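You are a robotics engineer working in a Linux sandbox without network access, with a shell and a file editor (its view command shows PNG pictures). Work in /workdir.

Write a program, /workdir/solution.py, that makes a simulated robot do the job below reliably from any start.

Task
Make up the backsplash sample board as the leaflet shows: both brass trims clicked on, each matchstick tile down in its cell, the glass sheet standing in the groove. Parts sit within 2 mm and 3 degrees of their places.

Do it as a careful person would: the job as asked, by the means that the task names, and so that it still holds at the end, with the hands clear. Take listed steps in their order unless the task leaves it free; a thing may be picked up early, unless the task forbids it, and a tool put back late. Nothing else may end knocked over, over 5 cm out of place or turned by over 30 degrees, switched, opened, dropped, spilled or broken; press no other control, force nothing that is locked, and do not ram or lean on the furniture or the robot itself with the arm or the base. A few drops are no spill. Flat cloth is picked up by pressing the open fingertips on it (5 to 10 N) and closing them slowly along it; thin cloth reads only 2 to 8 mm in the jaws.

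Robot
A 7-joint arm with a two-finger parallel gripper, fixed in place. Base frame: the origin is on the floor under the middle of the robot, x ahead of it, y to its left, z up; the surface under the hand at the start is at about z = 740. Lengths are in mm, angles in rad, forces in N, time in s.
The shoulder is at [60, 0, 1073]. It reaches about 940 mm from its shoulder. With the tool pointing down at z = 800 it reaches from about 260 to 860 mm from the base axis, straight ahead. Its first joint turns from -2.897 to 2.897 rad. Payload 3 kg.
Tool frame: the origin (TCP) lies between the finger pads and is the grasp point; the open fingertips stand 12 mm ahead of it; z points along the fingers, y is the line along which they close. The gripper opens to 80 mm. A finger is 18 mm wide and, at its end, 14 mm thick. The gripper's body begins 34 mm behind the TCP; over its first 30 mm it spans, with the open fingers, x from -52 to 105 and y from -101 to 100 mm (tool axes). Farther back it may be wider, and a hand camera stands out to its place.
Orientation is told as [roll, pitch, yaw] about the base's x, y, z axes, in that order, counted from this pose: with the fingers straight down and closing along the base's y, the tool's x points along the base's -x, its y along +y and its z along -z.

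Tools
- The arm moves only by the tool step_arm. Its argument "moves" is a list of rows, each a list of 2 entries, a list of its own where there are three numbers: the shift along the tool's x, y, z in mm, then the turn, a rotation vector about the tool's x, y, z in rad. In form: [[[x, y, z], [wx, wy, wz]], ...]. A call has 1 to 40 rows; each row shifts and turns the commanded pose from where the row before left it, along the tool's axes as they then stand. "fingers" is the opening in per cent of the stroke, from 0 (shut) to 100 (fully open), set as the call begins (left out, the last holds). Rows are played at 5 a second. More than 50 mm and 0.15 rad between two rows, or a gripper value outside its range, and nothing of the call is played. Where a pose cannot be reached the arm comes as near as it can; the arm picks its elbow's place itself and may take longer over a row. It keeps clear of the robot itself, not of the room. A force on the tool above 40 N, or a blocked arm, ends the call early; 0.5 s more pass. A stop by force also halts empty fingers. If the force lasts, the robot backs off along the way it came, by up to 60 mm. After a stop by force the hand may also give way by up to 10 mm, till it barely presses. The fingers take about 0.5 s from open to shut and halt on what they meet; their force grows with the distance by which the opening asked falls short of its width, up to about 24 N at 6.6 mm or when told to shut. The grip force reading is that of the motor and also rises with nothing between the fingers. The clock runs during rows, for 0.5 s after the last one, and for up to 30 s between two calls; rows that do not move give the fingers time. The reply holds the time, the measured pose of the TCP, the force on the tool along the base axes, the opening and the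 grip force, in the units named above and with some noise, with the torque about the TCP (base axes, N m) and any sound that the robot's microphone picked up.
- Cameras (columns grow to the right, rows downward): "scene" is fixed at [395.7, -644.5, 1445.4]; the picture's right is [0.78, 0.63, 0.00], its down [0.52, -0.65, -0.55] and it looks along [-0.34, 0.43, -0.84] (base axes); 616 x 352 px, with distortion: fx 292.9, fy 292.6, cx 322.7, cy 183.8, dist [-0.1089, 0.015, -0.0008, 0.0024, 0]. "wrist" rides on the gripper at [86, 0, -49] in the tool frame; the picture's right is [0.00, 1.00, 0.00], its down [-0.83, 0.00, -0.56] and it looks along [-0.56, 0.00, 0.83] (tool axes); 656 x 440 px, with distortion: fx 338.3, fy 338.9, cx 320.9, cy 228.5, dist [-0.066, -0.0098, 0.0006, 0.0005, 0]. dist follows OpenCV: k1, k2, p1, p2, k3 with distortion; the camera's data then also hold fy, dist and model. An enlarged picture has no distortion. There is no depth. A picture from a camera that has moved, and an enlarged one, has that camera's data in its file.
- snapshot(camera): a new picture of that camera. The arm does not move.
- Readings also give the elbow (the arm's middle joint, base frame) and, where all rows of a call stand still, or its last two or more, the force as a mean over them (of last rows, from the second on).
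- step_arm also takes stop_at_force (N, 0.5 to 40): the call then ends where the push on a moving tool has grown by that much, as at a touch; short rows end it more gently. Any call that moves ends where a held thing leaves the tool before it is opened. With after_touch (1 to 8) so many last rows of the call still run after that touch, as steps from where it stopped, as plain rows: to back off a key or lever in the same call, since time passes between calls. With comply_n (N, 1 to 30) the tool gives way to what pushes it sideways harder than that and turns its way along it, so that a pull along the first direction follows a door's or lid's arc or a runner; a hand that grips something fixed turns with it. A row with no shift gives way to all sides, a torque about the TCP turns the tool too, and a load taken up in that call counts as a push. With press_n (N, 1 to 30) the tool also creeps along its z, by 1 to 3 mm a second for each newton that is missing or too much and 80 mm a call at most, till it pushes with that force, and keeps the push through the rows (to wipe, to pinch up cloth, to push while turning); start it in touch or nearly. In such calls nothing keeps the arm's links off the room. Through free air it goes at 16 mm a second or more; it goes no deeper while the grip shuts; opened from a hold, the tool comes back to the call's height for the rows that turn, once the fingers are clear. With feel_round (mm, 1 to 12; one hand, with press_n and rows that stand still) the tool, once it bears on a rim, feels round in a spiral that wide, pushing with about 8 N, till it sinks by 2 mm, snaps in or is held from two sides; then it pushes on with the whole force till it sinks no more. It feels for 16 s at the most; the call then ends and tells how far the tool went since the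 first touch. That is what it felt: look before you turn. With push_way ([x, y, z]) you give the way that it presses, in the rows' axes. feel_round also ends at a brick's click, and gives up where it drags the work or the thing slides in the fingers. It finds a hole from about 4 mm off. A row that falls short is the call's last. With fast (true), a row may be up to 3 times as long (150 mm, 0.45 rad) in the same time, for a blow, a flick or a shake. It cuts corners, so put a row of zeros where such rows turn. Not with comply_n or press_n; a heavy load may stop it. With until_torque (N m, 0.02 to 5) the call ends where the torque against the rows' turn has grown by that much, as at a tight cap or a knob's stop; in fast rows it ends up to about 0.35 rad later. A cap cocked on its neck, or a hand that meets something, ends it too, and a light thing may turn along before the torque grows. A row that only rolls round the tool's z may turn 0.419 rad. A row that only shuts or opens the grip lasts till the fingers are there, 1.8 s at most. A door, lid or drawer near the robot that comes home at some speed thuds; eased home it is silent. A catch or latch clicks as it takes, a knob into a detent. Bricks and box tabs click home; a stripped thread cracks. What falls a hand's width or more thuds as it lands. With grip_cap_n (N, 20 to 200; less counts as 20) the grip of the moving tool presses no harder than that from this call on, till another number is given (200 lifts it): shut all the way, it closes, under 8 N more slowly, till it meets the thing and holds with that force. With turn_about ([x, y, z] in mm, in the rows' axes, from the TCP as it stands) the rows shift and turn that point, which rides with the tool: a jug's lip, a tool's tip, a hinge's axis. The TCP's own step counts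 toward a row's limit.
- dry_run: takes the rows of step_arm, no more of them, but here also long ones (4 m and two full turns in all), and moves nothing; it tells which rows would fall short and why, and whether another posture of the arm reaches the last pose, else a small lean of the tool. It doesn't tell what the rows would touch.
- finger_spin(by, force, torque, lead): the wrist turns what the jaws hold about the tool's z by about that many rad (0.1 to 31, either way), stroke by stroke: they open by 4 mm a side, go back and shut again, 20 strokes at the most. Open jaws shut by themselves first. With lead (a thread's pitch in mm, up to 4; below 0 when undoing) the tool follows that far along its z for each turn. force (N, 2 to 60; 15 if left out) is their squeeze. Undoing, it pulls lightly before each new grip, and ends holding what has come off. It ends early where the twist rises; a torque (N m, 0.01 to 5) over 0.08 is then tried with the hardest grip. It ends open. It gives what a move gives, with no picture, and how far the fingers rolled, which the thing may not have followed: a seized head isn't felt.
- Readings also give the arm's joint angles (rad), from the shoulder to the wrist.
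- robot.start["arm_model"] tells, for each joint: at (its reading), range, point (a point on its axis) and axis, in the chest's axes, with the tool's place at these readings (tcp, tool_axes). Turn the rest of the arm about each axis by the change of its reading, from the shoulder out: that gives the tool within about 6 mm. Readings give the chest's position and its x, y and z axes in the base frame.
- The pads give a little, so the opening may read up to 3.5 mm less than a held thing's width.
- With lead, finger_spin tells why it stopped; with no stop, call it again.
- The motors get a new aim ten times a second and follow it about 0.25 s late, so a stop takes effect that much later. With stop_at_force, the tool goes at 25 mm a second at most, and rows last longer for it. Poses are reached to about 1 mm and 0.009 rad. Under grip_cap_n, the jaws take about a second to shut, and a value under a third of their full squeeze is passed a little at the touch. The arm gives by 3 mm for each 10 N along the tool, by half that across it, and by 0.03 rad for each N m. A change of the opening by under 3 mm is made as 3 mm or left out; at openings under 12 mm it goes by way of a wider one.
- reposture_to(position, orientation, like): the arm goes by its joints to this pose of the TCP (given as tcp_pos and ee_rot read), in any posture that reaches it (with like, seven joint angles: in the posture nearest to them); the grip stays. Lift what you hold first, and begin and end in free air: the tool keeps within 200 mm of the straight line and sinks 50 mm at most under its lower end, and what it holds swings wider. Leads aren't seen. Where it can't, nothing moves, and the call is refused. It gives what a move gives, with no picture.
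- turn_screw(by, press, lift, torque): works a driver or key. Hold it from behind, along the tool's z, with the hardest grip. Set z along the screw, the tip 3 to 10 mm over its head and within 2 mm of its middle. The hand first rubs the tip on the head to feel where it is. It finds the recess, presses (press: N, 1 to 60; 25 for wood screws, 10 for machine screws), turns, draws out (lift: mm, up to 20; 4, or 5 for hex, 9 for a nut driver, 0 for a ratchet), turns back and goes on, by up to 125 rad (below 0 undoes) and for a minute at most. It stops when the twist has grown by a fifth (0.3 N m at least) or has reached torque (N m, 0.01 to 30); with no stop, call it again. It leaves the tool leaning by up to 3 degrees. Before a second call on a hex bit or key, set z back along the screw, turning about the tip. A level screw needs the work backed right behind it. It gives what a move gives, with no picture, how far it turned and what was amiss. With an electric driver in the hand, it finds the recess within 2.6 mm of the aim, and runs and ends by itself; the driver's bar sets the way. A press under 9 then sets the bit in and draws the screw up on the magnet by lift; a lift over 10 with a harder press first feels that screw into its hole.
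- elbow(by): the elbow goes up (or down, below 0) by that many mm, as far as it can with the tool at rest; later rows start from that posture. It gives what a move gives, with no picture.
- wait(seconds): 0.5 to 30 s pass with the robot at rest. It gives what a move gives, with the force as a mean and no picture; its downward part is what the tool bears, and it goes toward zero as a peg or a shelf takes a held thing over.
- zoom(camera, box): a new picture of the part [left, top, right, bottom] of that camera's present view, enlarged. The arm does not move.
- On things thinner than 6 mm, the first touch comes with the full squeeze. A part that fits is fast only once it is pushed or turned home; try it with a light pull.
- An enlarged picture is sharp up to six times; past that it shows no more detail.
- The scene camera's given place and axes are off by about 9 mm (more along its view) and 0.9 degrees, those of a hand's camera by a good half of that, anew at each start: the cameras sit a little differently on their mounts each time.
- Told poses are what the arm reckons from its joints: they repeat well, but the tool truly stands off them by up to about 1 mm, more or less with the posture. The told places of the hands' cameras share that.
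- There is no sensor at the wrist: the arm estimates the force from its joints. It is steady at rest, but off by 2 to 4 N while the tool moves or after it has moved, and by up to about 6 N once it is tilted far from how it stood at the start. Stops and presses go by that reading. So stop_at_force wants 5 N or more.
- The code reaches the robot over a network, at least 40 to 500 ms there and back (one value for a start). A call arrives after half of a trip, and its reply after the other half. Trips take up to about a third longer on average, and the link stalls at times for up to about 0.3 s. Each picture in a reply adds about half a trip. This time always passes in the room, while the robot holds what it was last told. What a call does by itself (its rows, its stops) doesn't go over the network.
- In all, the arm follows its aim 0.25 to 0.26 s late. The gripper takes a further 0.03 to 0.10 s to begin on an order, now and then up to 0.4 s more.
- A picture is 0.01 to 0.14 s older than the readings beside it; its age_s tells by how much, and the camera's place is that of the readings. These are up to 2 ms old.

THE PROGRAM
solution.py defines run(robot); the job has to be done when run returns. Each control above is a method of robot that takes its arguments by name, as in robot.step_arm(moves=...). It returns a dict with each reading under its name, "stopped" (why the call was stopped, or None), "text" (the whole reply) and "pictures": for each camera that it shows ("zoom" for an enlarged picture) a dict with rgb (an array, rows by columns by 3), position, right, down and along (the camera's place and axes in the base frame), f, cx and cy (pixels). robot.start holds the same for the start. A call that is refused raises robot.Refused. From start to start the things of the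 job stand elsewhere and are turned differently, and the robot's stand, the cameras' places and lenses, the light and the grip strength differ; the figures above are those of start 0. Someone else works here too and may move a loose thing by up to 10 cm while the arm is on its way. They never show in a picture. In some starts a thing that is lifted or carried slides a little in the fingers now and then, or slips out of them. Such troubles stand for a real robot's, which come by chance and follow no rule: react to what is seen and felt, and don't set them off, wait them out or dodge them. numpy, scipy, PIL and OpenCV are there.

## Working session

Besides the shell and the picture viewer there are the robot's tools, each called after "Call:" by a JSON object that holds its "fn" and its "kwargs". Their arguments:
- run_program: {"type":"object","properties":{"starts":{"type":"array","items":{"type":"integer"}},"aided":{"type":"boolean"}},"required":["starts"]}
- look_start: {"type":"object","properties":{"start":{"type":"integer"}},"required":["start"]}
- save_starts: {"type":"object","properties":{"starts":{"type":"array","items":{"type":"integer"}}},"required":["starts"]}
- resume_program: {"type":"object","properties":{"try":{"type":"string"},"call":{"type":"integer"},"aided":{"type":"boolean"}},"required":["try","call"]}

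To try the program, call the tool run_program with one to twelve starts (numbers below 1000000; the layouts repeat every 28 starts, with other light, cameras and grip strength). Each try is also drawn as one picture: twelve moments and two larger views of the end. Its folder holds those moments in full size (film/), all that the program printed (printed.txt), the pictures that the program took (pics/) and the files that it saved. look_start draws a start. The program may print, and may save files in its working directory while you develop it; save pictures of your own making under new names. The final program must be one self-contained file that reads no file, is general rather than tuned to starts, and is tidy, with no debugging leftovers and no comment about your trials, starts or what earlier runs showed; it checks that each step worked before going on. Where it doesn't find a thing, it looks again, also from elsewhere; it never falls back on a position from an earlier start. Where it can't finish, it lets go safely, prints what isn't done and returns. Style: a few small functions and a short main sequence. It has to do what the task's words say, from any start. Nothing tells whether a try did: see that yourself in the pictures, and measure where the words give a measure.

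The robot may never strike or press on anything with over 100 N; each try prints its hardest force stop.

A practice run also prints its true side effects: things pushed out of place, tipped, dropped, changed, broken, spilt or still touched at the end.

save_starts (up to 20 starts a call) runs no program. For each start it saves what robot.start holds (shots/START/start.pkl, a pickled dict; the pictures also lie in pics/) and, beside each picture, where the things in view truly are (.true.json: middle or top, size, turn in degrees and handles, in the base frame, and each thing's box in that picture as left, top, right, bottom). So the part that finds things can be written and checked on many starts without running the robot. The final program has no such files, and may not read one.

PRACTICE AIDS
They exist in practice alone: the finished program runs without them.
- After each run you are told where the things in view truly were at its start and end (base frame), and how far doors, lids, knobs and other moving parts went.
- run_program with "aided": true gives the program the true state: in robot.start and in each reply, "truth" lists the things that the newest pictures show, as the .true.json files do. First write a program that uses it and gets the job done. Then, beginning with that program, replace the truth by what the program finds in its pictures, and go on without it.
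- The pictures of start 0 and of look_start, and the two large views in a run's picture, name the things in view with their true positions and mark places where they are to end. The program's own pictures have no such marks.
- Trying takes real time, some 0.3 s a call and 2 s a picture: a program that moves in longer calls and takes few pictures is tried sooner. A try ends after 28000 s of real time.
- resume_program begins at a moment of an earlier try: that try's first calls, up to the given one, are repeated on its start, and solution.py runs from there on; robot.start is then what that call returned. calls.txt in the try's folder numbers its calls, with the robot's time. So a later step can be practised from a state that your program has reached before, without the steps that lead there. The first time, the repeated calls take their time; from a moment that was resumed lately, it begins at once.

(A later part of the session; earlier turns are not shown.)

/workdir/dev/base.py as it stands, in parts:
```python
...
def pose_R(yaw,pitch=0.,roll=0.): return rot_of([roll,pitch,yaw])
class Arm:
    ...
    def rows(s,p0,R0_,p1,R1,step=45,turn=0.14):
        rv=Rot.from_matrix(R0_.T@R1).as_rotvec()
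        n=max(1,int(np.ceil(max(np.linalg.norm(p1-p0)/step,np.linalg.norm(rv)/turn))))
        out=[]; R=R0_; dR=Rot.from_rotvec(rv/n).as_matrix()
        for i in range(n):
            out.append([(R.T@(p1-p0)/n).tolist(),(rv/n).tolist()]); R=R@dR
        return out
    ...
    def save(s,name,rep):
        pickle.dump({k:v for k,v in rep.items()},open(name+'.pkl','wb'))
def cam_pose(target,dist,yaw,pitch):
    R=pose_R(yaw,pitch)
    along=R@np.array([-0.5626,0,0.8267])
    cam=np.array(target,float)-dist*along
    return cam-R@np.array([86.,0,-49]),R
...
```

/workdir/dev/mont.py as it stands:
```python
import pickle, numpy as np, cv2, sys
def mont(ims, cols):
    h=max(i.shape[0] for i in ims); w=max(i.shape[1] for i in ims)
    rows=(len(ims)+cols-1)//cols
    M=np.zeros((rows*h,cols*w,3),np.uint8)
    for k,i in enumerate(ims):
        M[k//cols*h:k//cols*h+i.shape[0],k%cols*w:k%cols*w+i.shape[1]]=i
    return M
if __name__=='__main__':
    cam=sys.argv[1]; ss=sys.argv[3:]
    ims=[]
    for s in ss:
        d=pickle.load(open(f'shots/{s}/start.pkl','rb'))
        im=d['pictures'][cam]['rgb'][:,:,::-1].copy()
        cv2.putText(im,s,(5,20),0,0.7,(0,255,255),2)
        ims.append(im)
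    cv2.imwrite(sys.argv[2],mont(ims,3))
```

Call:
{"fn": "run_program", "kwargs": {"starts": [0], "aided": true}}

```text
start 0: the program ran to its end; ended at 19 s after 13 calls; force stops 0; side effects: none; picture: runs/007_start0/film.png
truly, at the start (base frame, mm): medium matchstick tile middle [451.0, 246.0, 745.0], turned 81.0 degrees; short matchstick tile middle [690.0, -265.0, 745.0], turned 112.0 degrees; medium matchstick tile middle [722.0, 166.0, 745.0], turned 106.0 degrees; long matchstick tile middle [541.0, -422.0, 745.0], turned -23.0 degrees; long matchstick tile middle [361.0, 382.0, 745.0], turned 173.0 degrees; short matchstick tile middle [620.0, 216.0, 745.0], turned -143.0 degrees; medium matchstick tile middle [661.0, -379.0, 745.0], turned -1.0 degrees; medium matchstick tile middle [362.0, -273.0, 745.0], turned -108.0 degrees; medium matchstick tile middle [539.0, 200.0, 745.0], turned -171.0 degrees; medium matchstick tile middle [547.0, 418.0, 745.0], turned 162.0 degrees; short matchstick tile middle [427.0, 163.0, 745.0], turned 16.0 degrees; long matchstick tile middle [761.0, -44.0, 745.0], turned -49.0 degrees; long matchstick tile middle [565.0, -303.0, 745.0], turned -22.0 degrees; short matchstick tile middle [753.0, -127.0, 745.0], turned -21.0 degrees; long matchstick tile middle [749.0, -424.0, 745.0], turned 15.0 degrees; short matchstick tile middle [453.0, -278.0, 745.0], turned 51.0 degrees
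truly, at the end (base frame, mm): medium matchstick tile middle [451.0, 246.0, 745.0], turned 81.0 degrees; short matchstick tile middle [690.0, -265.0, 745.0], turned 112.0 degrees; medium matchstick tile middle [722.0, 166.0, 745.0], turned 106.0 degrees; long matchstick tile middle [541.0, -422.0, 745.0], turned -23.0 degrees; long matchstick tile middle [361.0, 382.0, 745.0], turned 173.0 degrees; short matchstick tile middle [620.0, 216.0, 745.0], turned -143.0 degrees; medium matchstick tile middle [661.0, -379.0, 745.0], turned -1.0 degrees; medium matchstick tile middle [362.0, -273.0, 745.0], turned -108.0 degrees; medium matchstick tile middle [539.0, 200.0, 745.0], turned -171.0 degrees; short matchstick tile middle [427.0, 163.0, 745.0], turned 16.0 degrees; long matchstick tile middle [761.0, -44.0, 745.0], turned -49.0 degrees; long matchstick tile middle [565.0, -303.0, 745.0], turned -22.0 degrees; short matchstick tile middle [753.0, -127.0, 745.0], turned -21.0 degrees; long matchstick tile middle [749.0, -424.0, 745.0], turned 15.0 degrees; short matchstick tile middle [453.0, -278.0, 745.0], turned 51.0 degrees; glass sheet middle [621.0, -191.0, 793.0], turned 1.0 degrees
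[0.0, 0.524, 0.0] rad about the base axes)', 'truth': [{'name': 'medium matchstick tile', 'centre': [451.0, 246.0, 745.0], 'size': [74.0, 15.0, 10.0], 'yaw': 81.0, 'tilt': 0, 'foot_top_z': [740.0, 750.0]}, {'name': 'short matchstick tile', 'centre': [690.0, -265.0, 745.0], 'size': [48.0, 15.0, 10.0], 'yaw': 112.0, 'tilt': 0, 'foot_top_z': [740.0, 750.0]}, {'name': 'medium matchstick tile', 'centre': [722.0, 166.0, 745.0], 'size': [74.0, 15.0, 10.0], 'yaw': 106.0, 'tilt': 0, 'foot_top_z': [740.0, 750.0]}, {'name': 'long matchstick tile', 'centre': [541.0, -422.0, 745.0], 'size': [100.0, 15.0, 10.0], 'yaw': -23.0, 'tilt': 0, 'foot_top_z': [740.0, 750.0]}, {'name': 'long matchstick tile', 'centre': [361.0, 382.0, 745.0], 'size': [100.0, 15.0, 10.0], 'yaw': 173.0, 'tilt': 0, 'foot_top_z': [740.0, 750.0]}, {'name': 'short matchstick tile', 'centre': [620.0, 216.0, 745.0], 'size': [48.0, 15.0, 10.0], 'yaw': -143.0, 'tilt': 0, 'foot_top_z': [740.0, 750.0]}, {'name': 'medium matchstick tile', 'centre': [661.0, -379.0, 745.0], 'size': [74.0, 15.0, 10.0], 'yaw': -1.0, 'tilt': 0, 'foot_top_z': [740.0, 750.0]}, {'name': 'medium matchstick tile', 'centre': [362.0, -273.0, 745.0], 'size': [74.0, 15.0, 10.0], 'yaw': -108.0, 'tilt': 0, 'foot_top_z': [740.0, 750.0]}, {'name': 'medium matchstick tile', 'centre': [539.0, 200.0, 745.0], 'size': [74.0, 15.0, 10.0], 'yaw': -171.0, 'tilt': 0, 'foot_top_z': [740.0, 750.0]}, {'name': 'medium matchstick tile', 'centre': [547.0, 418.0, 745.0], 'size': [74.0, 15.0, 10.0], 'yaw': 162.0, 'tilt': 0, 'foot_top_z': [740.0, 750.0]}, {'name': 'short matchstick tile', 'centre': [427.0, 163.0, 745.0], 'size': [48.0, 15.0, 10.0], 'yaw': 16.0, 'tilt': 0, 'foot_top_z': [740.0, 750.0]}, {'name': 'long matchstick tile', 'centre': [761.0, -44.0, 745.0], 'size': [100.0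, 15.0, 10.0], 'yaw': -49.0, 'tilt': 0, 'foot_top_z': [740.0, 750.0]}, {'name': 'long matchstick tile', 'centre': [565.0, -303.0, 745.0], 'size': [100.0, 15.0, 10.0], 'yaw': -22.0, 'tilt': 0, 'foot_top_z': [740.0, 750.0]}, {'name': 'short matchstick tile', 'centre': [753.0, -127.0, 745.0], 'size': [48.0, 15.0, 10.0], 'yaw': -21.0, 'tilt': 0, 'foot_top_z': [740.0, 750.0]}, {'name': 'long matchstick tile', 'centre': [749.0, -424.0, 745.0], 'size': [100.0, 15.0, 10.0], 'yaw': 15.0, 'tilt': 0, 'foot_top_z': [740.0, 750.0]}, {'name': 'short matchstick tile', 'centre': [453.0, -278.0, 745.0], 'size': [48.0, 15.0, 10.0], 'yaw': 51.0, 'tilt': 0, 'foot_top_z': [740.0, 750.0]}], 'pictures': {}}
```

```bash
cd /workdir; R=$(ls -d runs/*/ | tail -1); grep -v '^go' $R/printed.txt | cut -c1-700 | head -20
```

```text
{'stopped': None, 'text': 'every row is in reach', 'every row is in reach': '', 'truth': [{'name': 'medium matchstick tile', 'centre': [451.0, 246.0, 745.0], 'size': [74.0, 15.0, 10.0], 'yaw': 81.0, 'tilt': 0, 'foot_top_z': [740.0, 750.0]}, {'name': 'short matchstick tile', 'centre': [690.0, -265.0, 745.0], 'size': [48.0, 15.0, 10.0], 'yaw': 112.0, 'tilt': 0, 'foot_top_z': [740.0, 750.0]}, {'name': 'medium matchstick tile', 'centre': [722.0, 166.0, 745.0], 'size': [74.0, 15.0, 10.0], 'yaw': 106.0, 'tilt': 0, 'foot_top_z': [740.0, 750.0]}, {'name': 'long matchstick tile', 'centre': [541.0, -422.0, 745.0], 'size': [100.0, 15.0, 10.0], 'yaw': -23.0, 'tilt': 0, 'foot_top_z': [740.0, 750.0]}, {'n
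{'stopped': None, 'text': 'would fall short: row 2 (row 2: the arm is stretched; short by 35.0 mm and 0.0 rad; no clear posture reaches the last pose from here)', 'would fall short': 'row 2 (row 2: the arm is stretched; short by 35.0 mm and 0.0 rad; no clear posture reaches the last pose from here)', 'truth': [{'name': 'medium matchstick tile', 'centre': [451.0, 246.0, 745.0], 'size': [74.0, 15.0, 10.0], 'yaw': 81.0, 'tilt': 0, 'foot_top_z': [740.0, 750.0]}, {'name': 'short matchstick tile', 'centre': [690.0, -265.0, 745.0], 'size': [48.0, 15.0, 10.0], 'yaw': 112.0, 'tilt': 0, 'foot_top_z': [740.0, 750.0]}, {'name': 'medium matchstick tile', 'centre': [722.0, 166.0, 745.0], 'size': [74.0, 15
{'stopped': None, 'text': 'every row is in reach', 'every row is in reach': '', 'truth': [{'name': 'medium matchstick tile', 'centre': [451.0, 246.0, 745.0], 'size': [74.0, 15.0, 10.0], 'yaw': 81.0, 'tilt': 0, 'foot_top_z': [740.0, 750.0]}, {'name': 'short matchstick tile', 'centre': [690.0, -265.0, 745.0], 'size': [48.0, 15.0, 10.0], 'yaw': 112.0, 'tilt': 0, 'foot_top_z': [740.0, 750.0]}, {'name': 'medium matchstick tile', 'centre': [722.0, 166.0, 745.0], 'size': [74.0, 15.0, 10.0], 'yaw': 106.0, 'tilt': 0, 'foot_top_z': [740.0, 750.0]}, {'name': 'long matchstick tile', 'centre': [541.0, -422.0, 745.0], 'size': [100.0, 15.0, 10.0], 'yaw': -23.0, 'tilt': 0, 'foot_top_z': [740.0, 750.0]}, {'n
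{'stopped': None, 'text': 'would fall short: row 1 (row 1: joint 4 at its end (1 is at the shoulder); short by 95.0 mm and 0.0 rad; no clear posture reaches the last pose from here; it does with the tool turned by [0.0, 0.524, 0.0] rad about the base axes)', 'would fall short': 'row 1 (row 1: joint 4 at its end (1 is at the shoulder); short by 95.0 mm and 0.0 rad; no clear posture reaches the last pose from here; it does with the tool turned by [0.0, 0.524, 0.0] rad about the base axes)', 'truth': [{'name': 'medium matchstick tile', 'centre': [451.0, 246.0, 745.0], 'size': [74.0, 15.0, 10.0], 'yaw': 81.0, 'tilt': 0, 'foot_top_z': [740.0, 750.0]}, {'name': 'short matchstick tile', 'centre': [
```

```bash
cd /workdir; cat > dev/fit2.py <<'E'
import sys,pickle,itertools; sys.path.insert(0,'dev')
from base import *
from mont import mont
from scipy.optimize import least_squares
from scipy.ndimage import gaussian_filter1d
np.set_printoptions(precision=2,suppress=True,linewidth=150)
D=pickle.load(open('runs/005_start0/data.pkl','rb')); X=pickle.load(open('dev/x0.pkl','rb')); m=X[:7]
def cam(d):
    p=d['pic'];A=np.c_[p['right'],p['down'],p['along']]; c=p['position']
    return c+A@m[:3], A@Rot.from_rotvec(m[3:6]/100).as_matrix()
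def proj(d,P):
    c,A=cam(d); q=(P-c)@A; p=d['pic']; f=p['f']*(1+m[6]/100)
    return np.stack([f*q[...,0]/q[...,2]+p['cx'],f*q[...,1]/q[...,2]+p['cy']],-1)
def back(d,uv):
    c,A=cam(d);p=d['pic']; f=p['f']*(1+m[6]/100)
    v=A@np.array([(655-uv[0]-p['cx'])/f,(443-uv[1]-p['cy'])/f,1]); return c,v/np.linalg.norm(v)
def tri(*obs):
    M=np.zeros((3,3));b=np.zeros(3)
    for i,uv in obs:
        c,v=back(D[i],uv); Q=np.eye(3)-np.outer(v,v); M+=Q;b+=Q@c
    return np.linalg.solve(M,b)
def atz(i,uv,z):
    c,v=back(D[i],uv); return c+v*(z-c[2])/v[2]
def box(b,eye=None,sel=None):
    R=Rot.from_euler('z',b[6]/100).as_matrix(); c=np.r_[b[0],b[1],(b[4]+b[5])/2]; h=np.r_[b[2],b[3],b[5]-b[4]]/2
    if sel is None:
        e=R.T@(eye-c); sel=[]
        for a in range(3):
            i,j=[k for k in range(3) if k!=a]
            for si,sj in itertools.product((1,-1),repeat=2):
                if si*e[i]>h[i] or sj*e[j]>h[j]:
                    for t in np.linspace(-.8,.8,12 if h[a]>15 else 4):
                        u=np.zeros(3);u[a]=t;u[i]=si;u[j]=sj; sel.append(np.r_[u,np.eye(3)[a]])
        sel=np.array(sel)
    return (sel[:,:3]*h)@R.T+c, sel[:,3:]@R.T, sel
def measure(d,P,T,reach):
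    p=proj(d,P); t=proj(d,P+T)-p; t/=np.linalg.norm(t,axis=1)[:,None]; n=t[:,::-1]*[1,-1]
    sc=d['pic']['f']/np.linalg.norm(P.mean(0)-cam(d)[0])
    s=np.arange(-reach*sc-1,reach*sc+1.1,.5); a=np.arange(-2,3); i=np.arange(len(p))
    G=p[:,None,None]+s[None,:,None,None]*n[:,None,None]+a[None,None,:,None]*t[:,None,None]
    im=np.sqrt(d['pic']['rgb'].astype(np.float32))
    pr=cv2.remap(im,G.reshape(len(p),-1,2).astype(np.float32),None,cv2.INTER_LINEAR,borderValue=(np.nan,)*3).reshape(G.shape[:3]+(3,)).mean(2)
    ok=np.isfinite(pr).all((1,2)); pr=np.nan_to_num(pr)
    dv=np.linalg.norm(gaussian_filter1d(pr,1.5,axis=1,order=1),axis=2)
    j=np.argmax(dv[:,1:-1],1)+1; a,bb,c=dv[i,j-1],dv[i,j],dv[i,j+1]
    off=s[j]+.25*(a-c)/np.minimum(a-2*bb+c,-1e-9)
    ok&=(bb>0.1)&(bb>=a)&(bb>=c)
    return ok,n,p+off[:,None]*n,sc
def fit(name,b,ids,reaches=(3,2,1.2,.8),fix=()):
    b=np.array(b,float); b0=b.copy(); w=np.full(7,.02); w[list(fix)]=100
    for reach in reaches:
        obs=[]
        for i in ids:
            P,T,sel=box(b,cam(D[i])[0]); obs.append((i,sel)+measure(D[i],P,T,reach))
        f=lambda z:np.concatenate([(np.sum((proj(D[i],box(z,sel=sel)[0])-q)*n,1)/sc)[ok] for i,sel,ok,n,q,sc in obs]+[(z-b0)*w])
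        b=least_squares(f,b,loss='cauchy',f_scale=.3).x
    print(name,b,np.median(abs(f(b))).round(2),len(f(b))); return b
if __name__=='__main__':
    B={}
    print('block corners',atz(9,(285,1046-888),778),atz(9,(526,1046-888),778),[atz(9,(u,v-888),778) for u,v in [(360,1046),(447,1046)]],atz(9,(285,1156-888),760),atz(9,(517,1158-888),760))
    print('frame',atz(9,(243,1245-888),760),atz(7,(37,862-444),760))
    B['block']=fit('block',[663,0,28,216,760,778,0],range(10))
    B['frame']=fit('frame',[593.5,0,176,256,740,760,0],list(range(10))+[11,12,13,14])
    B['railL']=fit('railL',[583.2,114,100,5,760,767,0],range(9))
    B['railR']=fit('railR',[583.2,-114,100,5,760,767,0],range(7))
    print(atz(10,(1176-656,997-888),750),atz(10,(1204-656,1043-888),750),atz(10,(770-656,1250-888),750),atz(10,(801-656,1295-888),750))
    p=np.array([atz(10,(1176-656,997-888),750),atz(10,(1204-656,1043-888),750),atz(10,(770-656,1250-888),750),atz(10,(801-656,1295-888),750)])
    d=p[:2].mean(0)-p[2:].mean(0)
    B['trim']=fit('trim',[*p.mean(0)[:2],np.hypot(*d[:2]),13,740,750,100*np.arctan2(d[1],d[0])],[10,11,12,2,3])
    B['glass']=fit('glass',[621,-191,200,6,748,838,1.7],[13,14],fix=(4,))
    B['rack']=fit('rack',[621,-191,216,48,740,748,1.7],[13,14,0,1,4],fix=(4,))
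    B['rackb']=fit('rackb',[621,-191,216,24,748,766,1.7],[13,14,0,1,4])
    ims=[]
    for i in (1,3,7,9,12,14):
        im=D[i]['pic']['rgb'][:,:,::-1].copy()
        for b in B.values():
            P=box(b,cam(D[i])[0])[0]
            for u in proj(D[i],P):
                if abs(u).max()<2000: cv2.circle(im,tuple(int(round(v)) for v in u),1,(0,0,255),-1)
        ims.append(im[::-1,::-1])
    cv2.imwrite('v/a.png',mont(ims,2))
E
python3 dev/fit2.py
```

```text
block corners [680.7  111.09 778.  ] [650.99 110.57 778.  ] [array([671.46, 110.93, 778.  ]), array([660.73, 110.74, 778.  ])] [680.9  110.84 760.  ] [650.76 110.73 760.  ]
frame [685.51 127.69 760.  ] [512.47 129.57 760.  ]
block [665.99   0.05  29.4  223.58 760.95 778.94   0.02] 0.1 367
frame [596.22   0.13 171.69 259.46 741.59 759.69  -0.04] 0.28 418
railL [583.35 114.48  99.5    3.91 761.34 767.6    0.14] 0.08 377
railR [ 583.32 -114.35   99.61    3.81  761.3   767.64   -0.01] 0.15 365
[477.97   7.91 750.  ] [466.84   1.11 750.  ] [416.38 106.3  750.  ] [405.46  98.74 750.  ]
trim [ 441.93   53.44  115.13   13.73  741.33  752.22 -101.38] 0.16 212
glass [ 622.22 -190.64  199.05    6.18  748.    838.48    1.07] 0.18 153
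rack [ 622.39 -192.43  223.52   53.8   740.    740.56    0.61] 0.26 140
rackb [ 618.09 -188.19  215.44   24.33  748.1   765.94    1.03] 0.18 96
```

View /workdir/v/a.png

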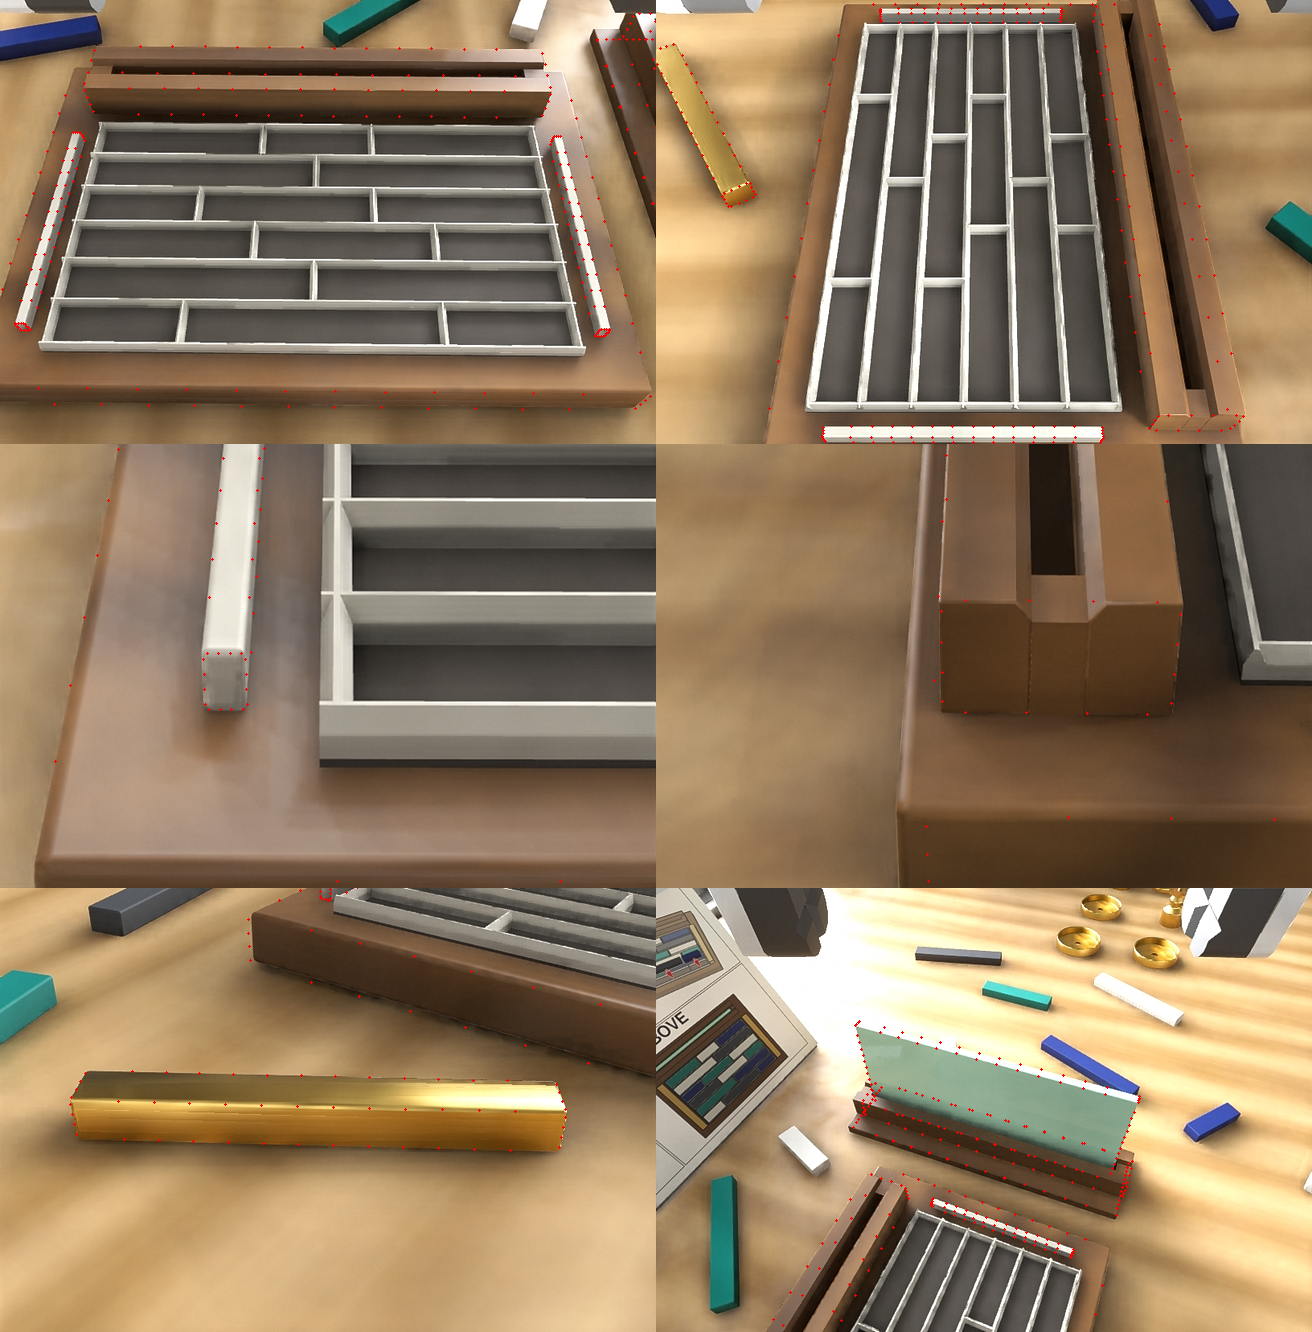

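```bash
cd /workdir; cat >> dev/base.py <<'E'
Z=[[0,0,0],[0,0,0]]
class Arm2(Arm):
    def __init__(s,robot):
        super().__init__(robot); s.cp=s.p; s.cR=s.R
    def show(s,tag,r):
        s.last=r; extra=[k+':'+str(v) for k,v in r.items() if k not in ('stopped','text','t','tcp_pos','ee_rot','force','torque','width','grasp_force','joint angles','elbow','chest position','chest axes','pictures','truth') and not k.startswith('joints allow')]
        print(tag,r['t'],r['tcp_pos'],r['ee_rot'],'F',r['force'],'T',r['torque'],'w',r['width'],(r['stopped'] or '')[:40],extra)
    def to(s,p,R=None,step=45,hold=0,tag='to',**kw):
        R=s.cR if R is None else R; p=np.array(p,float)
        r=s.r.step_arm(moves=s.rows(s.cp,s.cR,p,R,step)+[Z]*hold,**kw); s.show(tag,r)
        if r['stopped']:
            d=(p-s.cp)/max(1e-6,np.linalg.norm(p-s.cp)); s.cp=s.cp+d*((s.p-s.cp)@d)
        else: s.cp=p
        s.cR=R
    def by(s,d,**kw): s.to(s.cp+d,**kw)
    def grip(s,w): s.show('grip',s.r.step_arm(moves=[Z],fingers=w/.8))
    def pic(s,name,box=[160,120,480,440]): s.save(name,s.r.zoom(camera='wrist',box=box))
E
cat dev/base.py > solution.py; cat >> solution.py <<'E'
def run(robot):
    a=Arm2(robot); r=np.radians
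    a.to([441.7,53.4,830],pose_R(r(-58.1)),fingers=40)
    a.to([441.7,53.4,756.8],step=20,hold=2); a.grip(0)
    a.by([0,0,60],step=20); a.to([583,114.4,817],pose_R(0),hold=1); a.pic('p1')
    a.to([583,114.4,786],step=10)
    for i in range(9): a.by([0,0,-1],hold=2,tag='dn')
    a.pic('p2')
    a.grip(24); a.by([0,0,40]); a.pic('p3'); a.grip(0)
    a.by([0,0,-40],stop_at_force=6,step=3)
    for i in range(9): a.by([0,0,-1],hold=2,tag='press')
    a.by([0,0,70]); a.grip(80); a.pic('p4',[160,60,480,380])
    # end grip
    a.to([451,246,840],pose_R(r(-9))); a.to([451,246,757.5],step=15,hold=2); a.grip(0)
    a.by([0,0,60],step=20); a.to([630.5,65,817],pose_R(0),hold=1); a.pic('p5',[120,140,520,440])
    a.to([630.5,65,790],step=10); a.by([0,0,-15],stop_at_force=6,step=2); a.grip(80); a.by([0,0,60]); a.pic('p6',[160,60,480,380])
    # drag
    a.to([547,418,840],pose_R(0.7),fingers=0); a.to([547,418,770]); a.by([0,0,-12],stop_at_force=5,step=2)
    a.by([0,0,-1.5],hold=2); a.by([-45,-38,0],step=10); a.by([0,0,80]); a.grip(30)
    # glass
    a.to([600,0,930],pose_R(0)); a.to([621.5,-190.7,900],pose_R(r(.6))); a.to([621.5,-190.7,828],step=15,hold=2); a.grip(0)
    a.by([0,0,55],step=10); a.pic('p7',[0,0,656,440])
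    a.to([665.8,0,883],pose_R(r(90)),step=25); a.pic('p8',[0,0,656,440]); a.to([665.8,0,862],step=10)
    a.by([0,0,-30],stop_at_force=6,step=2); a.by([0,0,0],hold=3); a.grip(24); a.by([0,0,70]); a.grip(80)
    a.to(*cam_pose([665.8,0,800],300,0,0.1)); a.pic('p9',[100,60,540,380])
E
```

```text
(no output)
```

Call:
{"fn": "run_program", "kwargs": {"starts": [0]}}

```text
start 0: the program ran to its end; ended at 118 s after 68 calls; force stops 0; side effects: none; picture: runs/008_start0/film.png
truly, at the start (base frame, mm): medium matchstick tile middle [451.0, 246.0, 745.0], turned 81.0 degrees; short matchstick tile middle [690.0, -265.0, 745.0], turned 112.0 degrees; medium matchstick tile middle [722.0, 166.0, 745.0], turned 106.0 degrees; long matchstick tile middle [541.0, -422.0, 745.0], turned -23.0 degrees; long matchstick tile middle [361.0, 382.0, 745.0], turned 173.0 degrees; short matchstick tile middle [620.0, 216.0, 745.0], turned -143.0 degrees; medium matchstick tile middle [661.0, -379.0, 745.0], turned -1.0 degrees; medium matchstick tile middle [362.0, -273.0, 745.0], turned -108.0 degrees; medium matchstick tile middle [539.0, 200.0, 745.0], turned -171.0 degrees; medium matchstick tile middle [547.0, 418.0, 745.0], turned 162.0 degrees; short matchstick tile middle [427.0, 163.0, 745.0], turned 16.0 degrees; long matchstick tile middle [761.0, -44.0, 745.0], turned -49.0 degrees; long matchstick tile middle [565.0, -303.0, 745.0], turned -22.0 degrees; short matchstick tile middle [753.0, -127.0, 745.0], turned -21.0 degrees; long matchstick tile middle [749.0, -424.0, 745.0], turned 15.0 degrees; short matchstick tile middle [453.0, -278.0, 745.0], turned 51.0 degrees
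truly, at the end (base frame, mm): medium matchstick tile middle [629.0, 65.0, 766.0], turned 90.0 degrees; short matchstick tile middle [690.0, -265.0, 745.0], turned 112.0 degrees; medium matchstick tile middle [722.0, 166.0, 745.0], turned 106.0 degrees; long matchstick tile middle [541.0, -422.0, 745.0], turned -23.0 degrees; long matchstick tile middle [361.0, 382.0, 745.0], turned 173.0 degrees; short matchstick tile middle [620.0, 216.0, 745.0], turned -143.0 degrees; medium matchstick tile middle [661.0, -379.0, 745.0], turned -1.0 degrees; medium matchstick tile middle [362.0, -273.0, 745.0], turned -108.0 degrees; medium matchstick tile middle [539.0, 200.0, 745.0], turned -171.0 degrees; medium matchstick tile middle [511.0, 389.0, 745.0], turned 163.0 degrees; short matchstick tile middle [427.0, 163.0, 745.0], turned 16.0 degrees; long matchstick tile middle [761.0, -44.0, 745.0], turned -49.0 degrees; long matchstick tile middle [565.0, -303.0, 745.0], turned -22.0 degrees; short matchstick tile middle [753.0, -127.0, 745.0], turned -21.0 degrees; long matchstick tile middle [749.0, -424.0, 745.0], turned 15.0 degrees; short matchstick tile middle [453.0, -278.0, 745.0], turned 51.0 degrees
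 [0.07, 0.07, 0.0] w 0.0  []
to 80.2 [546.8, 418.5, 762.5] [0.002, 0.002, 0.702] F [-0.7, -0.7, 2.0] T [0.16, -0.23, 0.08] w 0.0 stopped in row 6: the force on the tool  ["stopped in row 6:the force on the tool changed by as much as was asked; the commanded pose now lies on the row's line, as far along as the tool got"]
to 81.8 [546.9, 418.4, 762.5] [0.002, 0.0, 0.702] F [-1.4, -1.4, 5.3] T [0.08, -0.22, -0.02] w 0.0  ['mean force:[-1.05, -1.24, 4.78]']
to 84.0 [502.0, 380.7, 762.8] [0.003, -0.003, 0.701] F [1.8, 1.8, 5.4] T [0.17, -0.08, -0.1] w 0.0  []
to 85.3 [501.0, 379.4, 840.6] [0.004, 0.0, 0.702] F [0.8, 0.9, -0.2] T [0.17, 0.08, 0.03] w 0.0  []
grip 86.8 [501.4, 379.8, 840.8] [0.004, 0.001, 0.702] F [1.0, 0.4, 0.6] T [0.13, 0.1, 0.0] w 30.0  ['mean force:[1.01, 0.35, 0.6]']
to 89.6 [600.4, 0.2, 929.6] [0.002, 0.005, 0.002] F [0.0, 1.0, 0.5] T [-0.02, 0.0, 0.0] w 30.0  []
to 91.6 [621.9, -190.1, 900.0] [0.004, -0.003, 0.016] F [0.4, 0.9, 0.7] T [0.13, 0.02, -0.06] w 30.0  []
to 94.0 [621.7, -190.9, 828.1] [0.0, -0.003, 0.014] F [0.4, -0.1, 0.4] T [0.15, 0.04, -0.11] w 30.0  ['mean force:[0.52, -0.19, 0.81]']
grip 95.3 [621.7, -190.8, 828.3] [0.0, -0.004, 0.011] F [0.4, 0.0, 0.6] T [0.16, 0.04, -0.21] w 5.9  ['mean force:[0.41, -0.04, 0.51]']
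to 97.5 [621.0, -190.5, 883.1] [0.0, -0.003, 0.014] F [1.5, -0.2, -2.5] T [0.1, 0.18, -0.11] w 5.9  []
to 101.6 [665.8, 0.2, 883.0] [0.0, 0.004, 1.564] F [0.7, -1.3, -1.5] T [0.29, -0.1, -0.01] w 5.9  []
to 103.9 [666.0, -0.2, 862.1] [0.0, 0.002, 1.572] F [0.8, -0.4, -2.0] T [0.22, -0.08, 0.15] w 5.9  []
to 107.5 [665.8, -0.0, 841.1] [0.002, -0.002, 1.571] F [-0.3, 0.0, -0.4] T [0.16, -0.12, -0.02] w 5.9 stopped in row 13: the force on the tool ["stopped in row 13:the force on the tool changed by as much as was asked; the commanded pose now lies on the row's line, as far along as the tool got"]
to 109.3 [665.8, -0.0, 841.1] [0.002, -0.002, 1.571] F [-0.4, 0.0, -0.4] T [0.14, -0.11, -0.02] w 5.9  ['mean force:[-0.32, 0.13, -0.47]']
grip 110.7 [665.9, -0.0, 841.3] [0.002, -0.002, 1.571] F [-1.1, -0.1, 1.9] T [0.13, -0.17, 0.0] w 23.9  ['mean force:[-0.88, -0.01, 1.31]']
to 112.2 [665.2, 0.3, 911.2] [0.002, -0.002, 1.571] F [0.5, -0.6, 0.3] T [0.22, -0.08, -0.01] w 23.9  []
grip 113.8 [665.5, 0.3, 911.1] [0.002, -0.002, 1.571] F [0.5, -0.4, 0.7] T [0.18, -0.08, -0.05] w 79.8  ['mean force:[0.44, -0.4, 0.64]']
to 117.2 [603.5, -0.3, 1005.8] [-0.004, 0.098, -0.002] F [0.0, -0.4, 0.3] T [0.22, -0.14, 0.09] w 79.8  []
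```

```bash
cd /workdir; R=$(ls -d runs/*/ | tail -1); head -48 $R/printed.txt; python3 - $R <<'E'
import cv2,sys,pickle
sys.path.insert(0,'dev')
from mont import mont
ims=[list(pickle.load(open(sys.argv[1]+f'p{n}.pkl','rb'))['pictures'].values())[0]['rgb'][:,:,::-1] for n in range(1,10)]
cv2.imwrite('v/a.png',mont(ims,3))
E
```

```text
to 2.4 [441.9, 53.4, 830.5] [0.0, 0.0, -1.018] F [0.2, 0.0, 1.7] T [0.19, -0.11, -0.06] w 32.3  []
to 4.5 [441.6, 53.2, 756.6] [0.0, -0.002, -1.016] F [0.0, 0.5, 1.1] T [0.21, -0.14, -0.01] w 32.3  ['mean force:[0.32, 0.21, 1.06]']
grip 5.9 [441.6, 53.1, 756.7] [0.0, -0.002, -1.016] F [0.0, 0.2, 1.5] T [0.25, -0.12, 0.0] w 13.4  ['mean force:[-0.04, 0.42, 1.24]']
to 7.5 [441.8, 53.4, 816.9] [0.0, -0.002, -1.016] F [0.6, -0.2, -1.1] T [0.21, -0.05, -0.14] w 13.4  []
to 10.3 [583.0, 114.5, 816.9] [0.002, 0.002, 0.004] F [-0.3, -0.5, -0.2] T [0.25, -0.19, -0.04] w 13.4  []
to 12.9 [582.6, 114.8, 785.0] [0.002, 0.003, 0.002] F [-0.5, -1.0, 0.3] T [0.39, -0.04, 0.16] w 13.4  []
dn 14.4 [582.5, 114.6, 784.4] [0.002, 0.002, 0.002] F [0.3, -0.8, 1.0] T [0.32, -0.01, 0.09] w 13.4  ['mean force:[0.19, -0.79, 0.87]']
dn 16.0 [582.9, 114.6, 783.4] [0.002, 0.002, 0.002] F [0.1, -0.2, 0.7] T [0.23, -0.02, 0.05] w 13.4  ['mean force:[0.13, -0.3, 0.69]']
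dn 17.7 [582.8, 114.6, 782.2] [0.002, 0.002, 0.002] F [1.0, -1.0, 1.2] T [0.35, 0.12, 0.1] w 13.4  ['mean force:[1.0, -0.87, 1.16]']
dn 19.3 [582.8, 114.5, 782.2] [0.002, 0.002, 0.002] F [1.0, -1.0, 1.2] T [0.35, 0.12, 0.1] w 13.4  ['mean force:[1.04, -1.0, 1.22]']
dn 20.9 [583.0, 114.6, 781.0] [0.002, 0.002, 0.002] F [0.7, -0.4, 1.4] T [0.2, -0.01, 0.15] w 13.4  ['mean force:[0.68, -0.38, 1.41]']
dn 22.4 [582.9, 114.5, 779.8] [0.002, 0.002, 0.002] F [1.9, 0.0, 1.4] T [0.13, 0.06, 0.09] w 13.4  ['mean force:[1.88, 0.03, 1.37]']
dn 24.0 [583.0, 114.5, 779.1] [0.002, 0.002, 0.002] F [0.7, 0.3, 2.4] T [0.09, -0.03, 0.09] w 13.4  ['mean force:[0.64, -0.05, 2.21]']
dn 25.6 [583.1, 114.6, 779.1] [0.002, 0.002, 0.002] F [0.2, 0.1, 4.2] T [0.09, -0.05, 0.09] w 13.4  ['mean force:[0.16, 0.12, 4.1]']
dn 27.2 [583.4, 114.6, 779.0] [0.002, 0.002, 0.002] F [-0.2, 0.1, 6.3] T [0.09, -0.03, 0.11] w 13.4  ['mean force:[-0.36, 0.06, 6.33]']
grip 30.2 [583.5, 114.7, 779.1] [0.002, 0.002, 0.002] F [0.7, 0.6, 1.2] T [0.04, 0.03, 0.08] w 24.6  ['mean force:[0.61, 0.66, 1.28]']
to 31.4 [583.1, 114.7, 816.2] [0.002, 0.002, 0.002] F [0.9, 0.9, 0.4] T [0.08, -0.06, -0.1] w 24.6  []
grip 33.5 [583.2, 114.8, 817.0] [0.002, 0.002, 0.002] F [0.2, 0.1, 1.1] T [0.19, -0.07, -0.1] w 0.0  ['mean force:[0.29, 0.31, 1.04]']
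to 37.0 [583.2, 115.1, 786.8] [0.002, 0.003, 0.002] F [0.6, -0.2, 0.8] T [0.18, -0.01, 0.03] w 0.0 stopped in row 12: the force on the tool ["stopped in row 12:the force on the tool changed by as much as was asked; the commanded pose now lies on the row's line, as far along as the tool got"]
press 38.5 [583.3, 115.0, 786.7] [0.002, 0.002, 0.002] F [0.7, -0.7, 3.3] T [0.21, -0.01, 0.04] w 0.0  ['mean force:[0.45, -0.77, 3.16]']
press 40.1 [583.3, 115.0, 786.6] [0.002, 0.002, 0.002] F [-0.5, -0.8, 5.8] T [0.2, 0.0, 0.05] w 0.0  ['mean force:[-0.42, -0.93, 5.77]']
press 41.8 [583.2, 114.9, 786.6] [0.003, 0.0, 0.002] F [0.6, -0.1, 7.6] T [0.23, -0.02, 0.05] w 0.0  ['mean force:[0.63, 0.02, 7.59]']
press 43.4 [583.4, 114.9, 786.5] [0.002, 0.002, 0.002] F [-1.9, -1.2, 10.3] T [0.21, 0.04, 0.05] w 0.0  ['mean force:[-2.01, -1.22, 10.47]']
press 45.0 [583.4, 114.9, 786.5] [0.003, 0.0, 0.002] F [-1.2, -0.3, 12.3] T [0.22, 0.03, 0.04] w 0.0  ['mean force:[-1.25, -0.27, 12.33]']
press 46.5 [583.2, 114.6, 785.4] [0.002, 0.002, 0.002] F [-4.6, -0.5, 13.9] T [0.13, -0.05, -0.06] w 0.0  ['mean force:[-4.57, -0.67, 14.21]', 'heard:snap']
press 48.1 [583.2, 114.6, 785.4] [0.002, 0.0, 0.002] F [-4.7, -0.5, 16.0] T [0.12, -0.04, -0.05] w 0.0  ['mean force:[-4.64, -0.66, 16.03]']
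press 49.7 [583.3, 114.6, 785.4] [0.002, 0.0, 0.002] F [-5.6, -0.8, 18.4] T [0.12, 0.0, -0.05] w 0.0  ['mean force:[-5.68, -0.81, 18.49]']
press 51.4 [583.3, 114.6, 785.4] [0.002, 0.0, 0.002] F [-6.5, -1.1, 20.8] T [0.12, 0.0, -0.05] w 0.0  ['mean force:[-6.62, -1.0, 20.88]']
to 52.8 [582.3, 114.5, 847.2] [0.002, 0.002, 0.002] F [-0.1, -0.5, 0.5] T [0.31, -0.15, -0.07] w 0.0  []
grip 54.3 [582.6, 114.7, 847.5] [0.002, 0.003, 0.002] F [-0.5, 0.1, 1.2] T [0.17, -0.23, -0.07] w 80.0  ['mean force:[-0.56, 0.13, 1.09]']
to 57.2 [451.1, 246.1, 839.7] [-0.002, -0.003, -0.157] F [0.2, 0.4, 0.6] T [0.14, -0.07, -0.07] w 80.0  []
to 59.8 [451.4, 245.6, 757.1] [-0.002, -0.002, -0.155] F [-0.4, 0.1, 1.2] T [0.06, 0.02, 0.0] w 80.0  ['mean force:[-0.35, 0.22, 1.11]']
grip 61.6 [451.5, 245.6, 757.1] [0.0, -0.002, -0.155] F [-0.5, 0.1, 1.2] T [0.06, -0.03, 0.02] w 73.1  ['mean force:[-0.57, 0.12, 1.23]']
to 63.3 [450.8, 246.1, 816.9] [0.0, -0.002, -0.157] F [0.2, -0.9, 1.0] T [0.21, -0.03, -0.09] w 73.1  []
to 65.9 [630.6, 65.1, 815.8] [-0.004, 0.002, -0.002] F [0.6, -0.8, 0.8] T [0.1, -0.11, -0.08] w 73.1  []
to 68.2 [631.1, 65.1, 788.8] [-0.004, 0.0, -0.002] F [0.2, -0.3, 0.9] T [0.07, -0.11, -0.02] w 73.1  []
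to 70.2 [631.1, 64.7, 785.4] [0.004, 0.0, 0.001] F [-0.2, -0.8, 1.7] T [0.14, -0.12, -0.03] w 73.1 stopped in row 5: the force on the tool  ["stopped in row 5:the force on the tool changed by as much as was asked; the commanded pose now lies on the row's line, as far along as the tool got"]
grip 71.6 [631.1, 64.9, 785.4] [0.004, 0.0, 0.001] F [-0.5, -0.2, 1.6] T [0.15, -0.17, -0.09] w 80.0  ['mean force:[-0.49, -0.31, 1.68]']
to 73.0 [630.3, 65.3, 845.2] [0.004, -0.002, 0.001] F [0.7, 0.4, 1.2] T [0.17, -0.1, -0.23] w 80.0  []
to 76.5 [546.8, 418.0, 840.1] [0.0, 0.004, 0.705] F [0.6, -1.0, 1.5] T [0.26, -0.16, 0.07] w 0.0  []
to 78.0 [546.6, 417.8, 769.9] [0.004, 0.002, 0.702] F [0.7, 0.5, 0.8] T [0.07, 0.07, 0.0] w 0.0  []
to 80.2 [546.8, 418.5, 762.5] [0.002, 0.002, 0.702] F [-0.7, -0.7, 2.0] T [0.16, -0.23, 0.08] w 0.0 stopped in row 6: the force on the tool  ["stopped in row 6:the force on the tool changed by as much as was asked; the commanded pose now lies on the row's line, as far along as the tool got"]
to 81.8 [546.9, 418.4, 762.5] [0.002, 0.0, 0.702] F [-1.4, -1.4, 5.3] T [0.08, -0.22, -0.02] w 0.0  ['mean force:[-1.05, -1.24, 4.78]']
to 84.0 [502.0, 380.7, 762.8] [0.003, -0.003, 0.701] F [1.8, 1.8, 5.4] T [0.17, -0.08, -0.1] w 0.0  []
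to 85.3 [501.0, 379.4, 840.6] [0.004, 0.0, 0.702] F [0.8, 0.9, -0.2] T [0.17, 0.08, 0.03] w 0.0  []
grip 86.8 [501.4, 379.8, 840.8] [0.004, 0.001, 0.702] F [1.0, 0.4, 0.6] T [0.13, 0.1, 0.0] w 30.0  ['mean force:[1.01, 0.35, 0.6]']
to 89.6 [600.4, 0.2, 929.6] [0.002, 0.005, 0.002] F [0.0, 1.0, 0.5] T [-0.02, 0.0, 0.0] w 30.0  []
to 91.6 [621.9, -190.1, 900.0] [0.004, -0.003, 0.016] F [0.4, 0.9, 0.7] T [0.13, 0.02, -0.06] w 30.0  []
```

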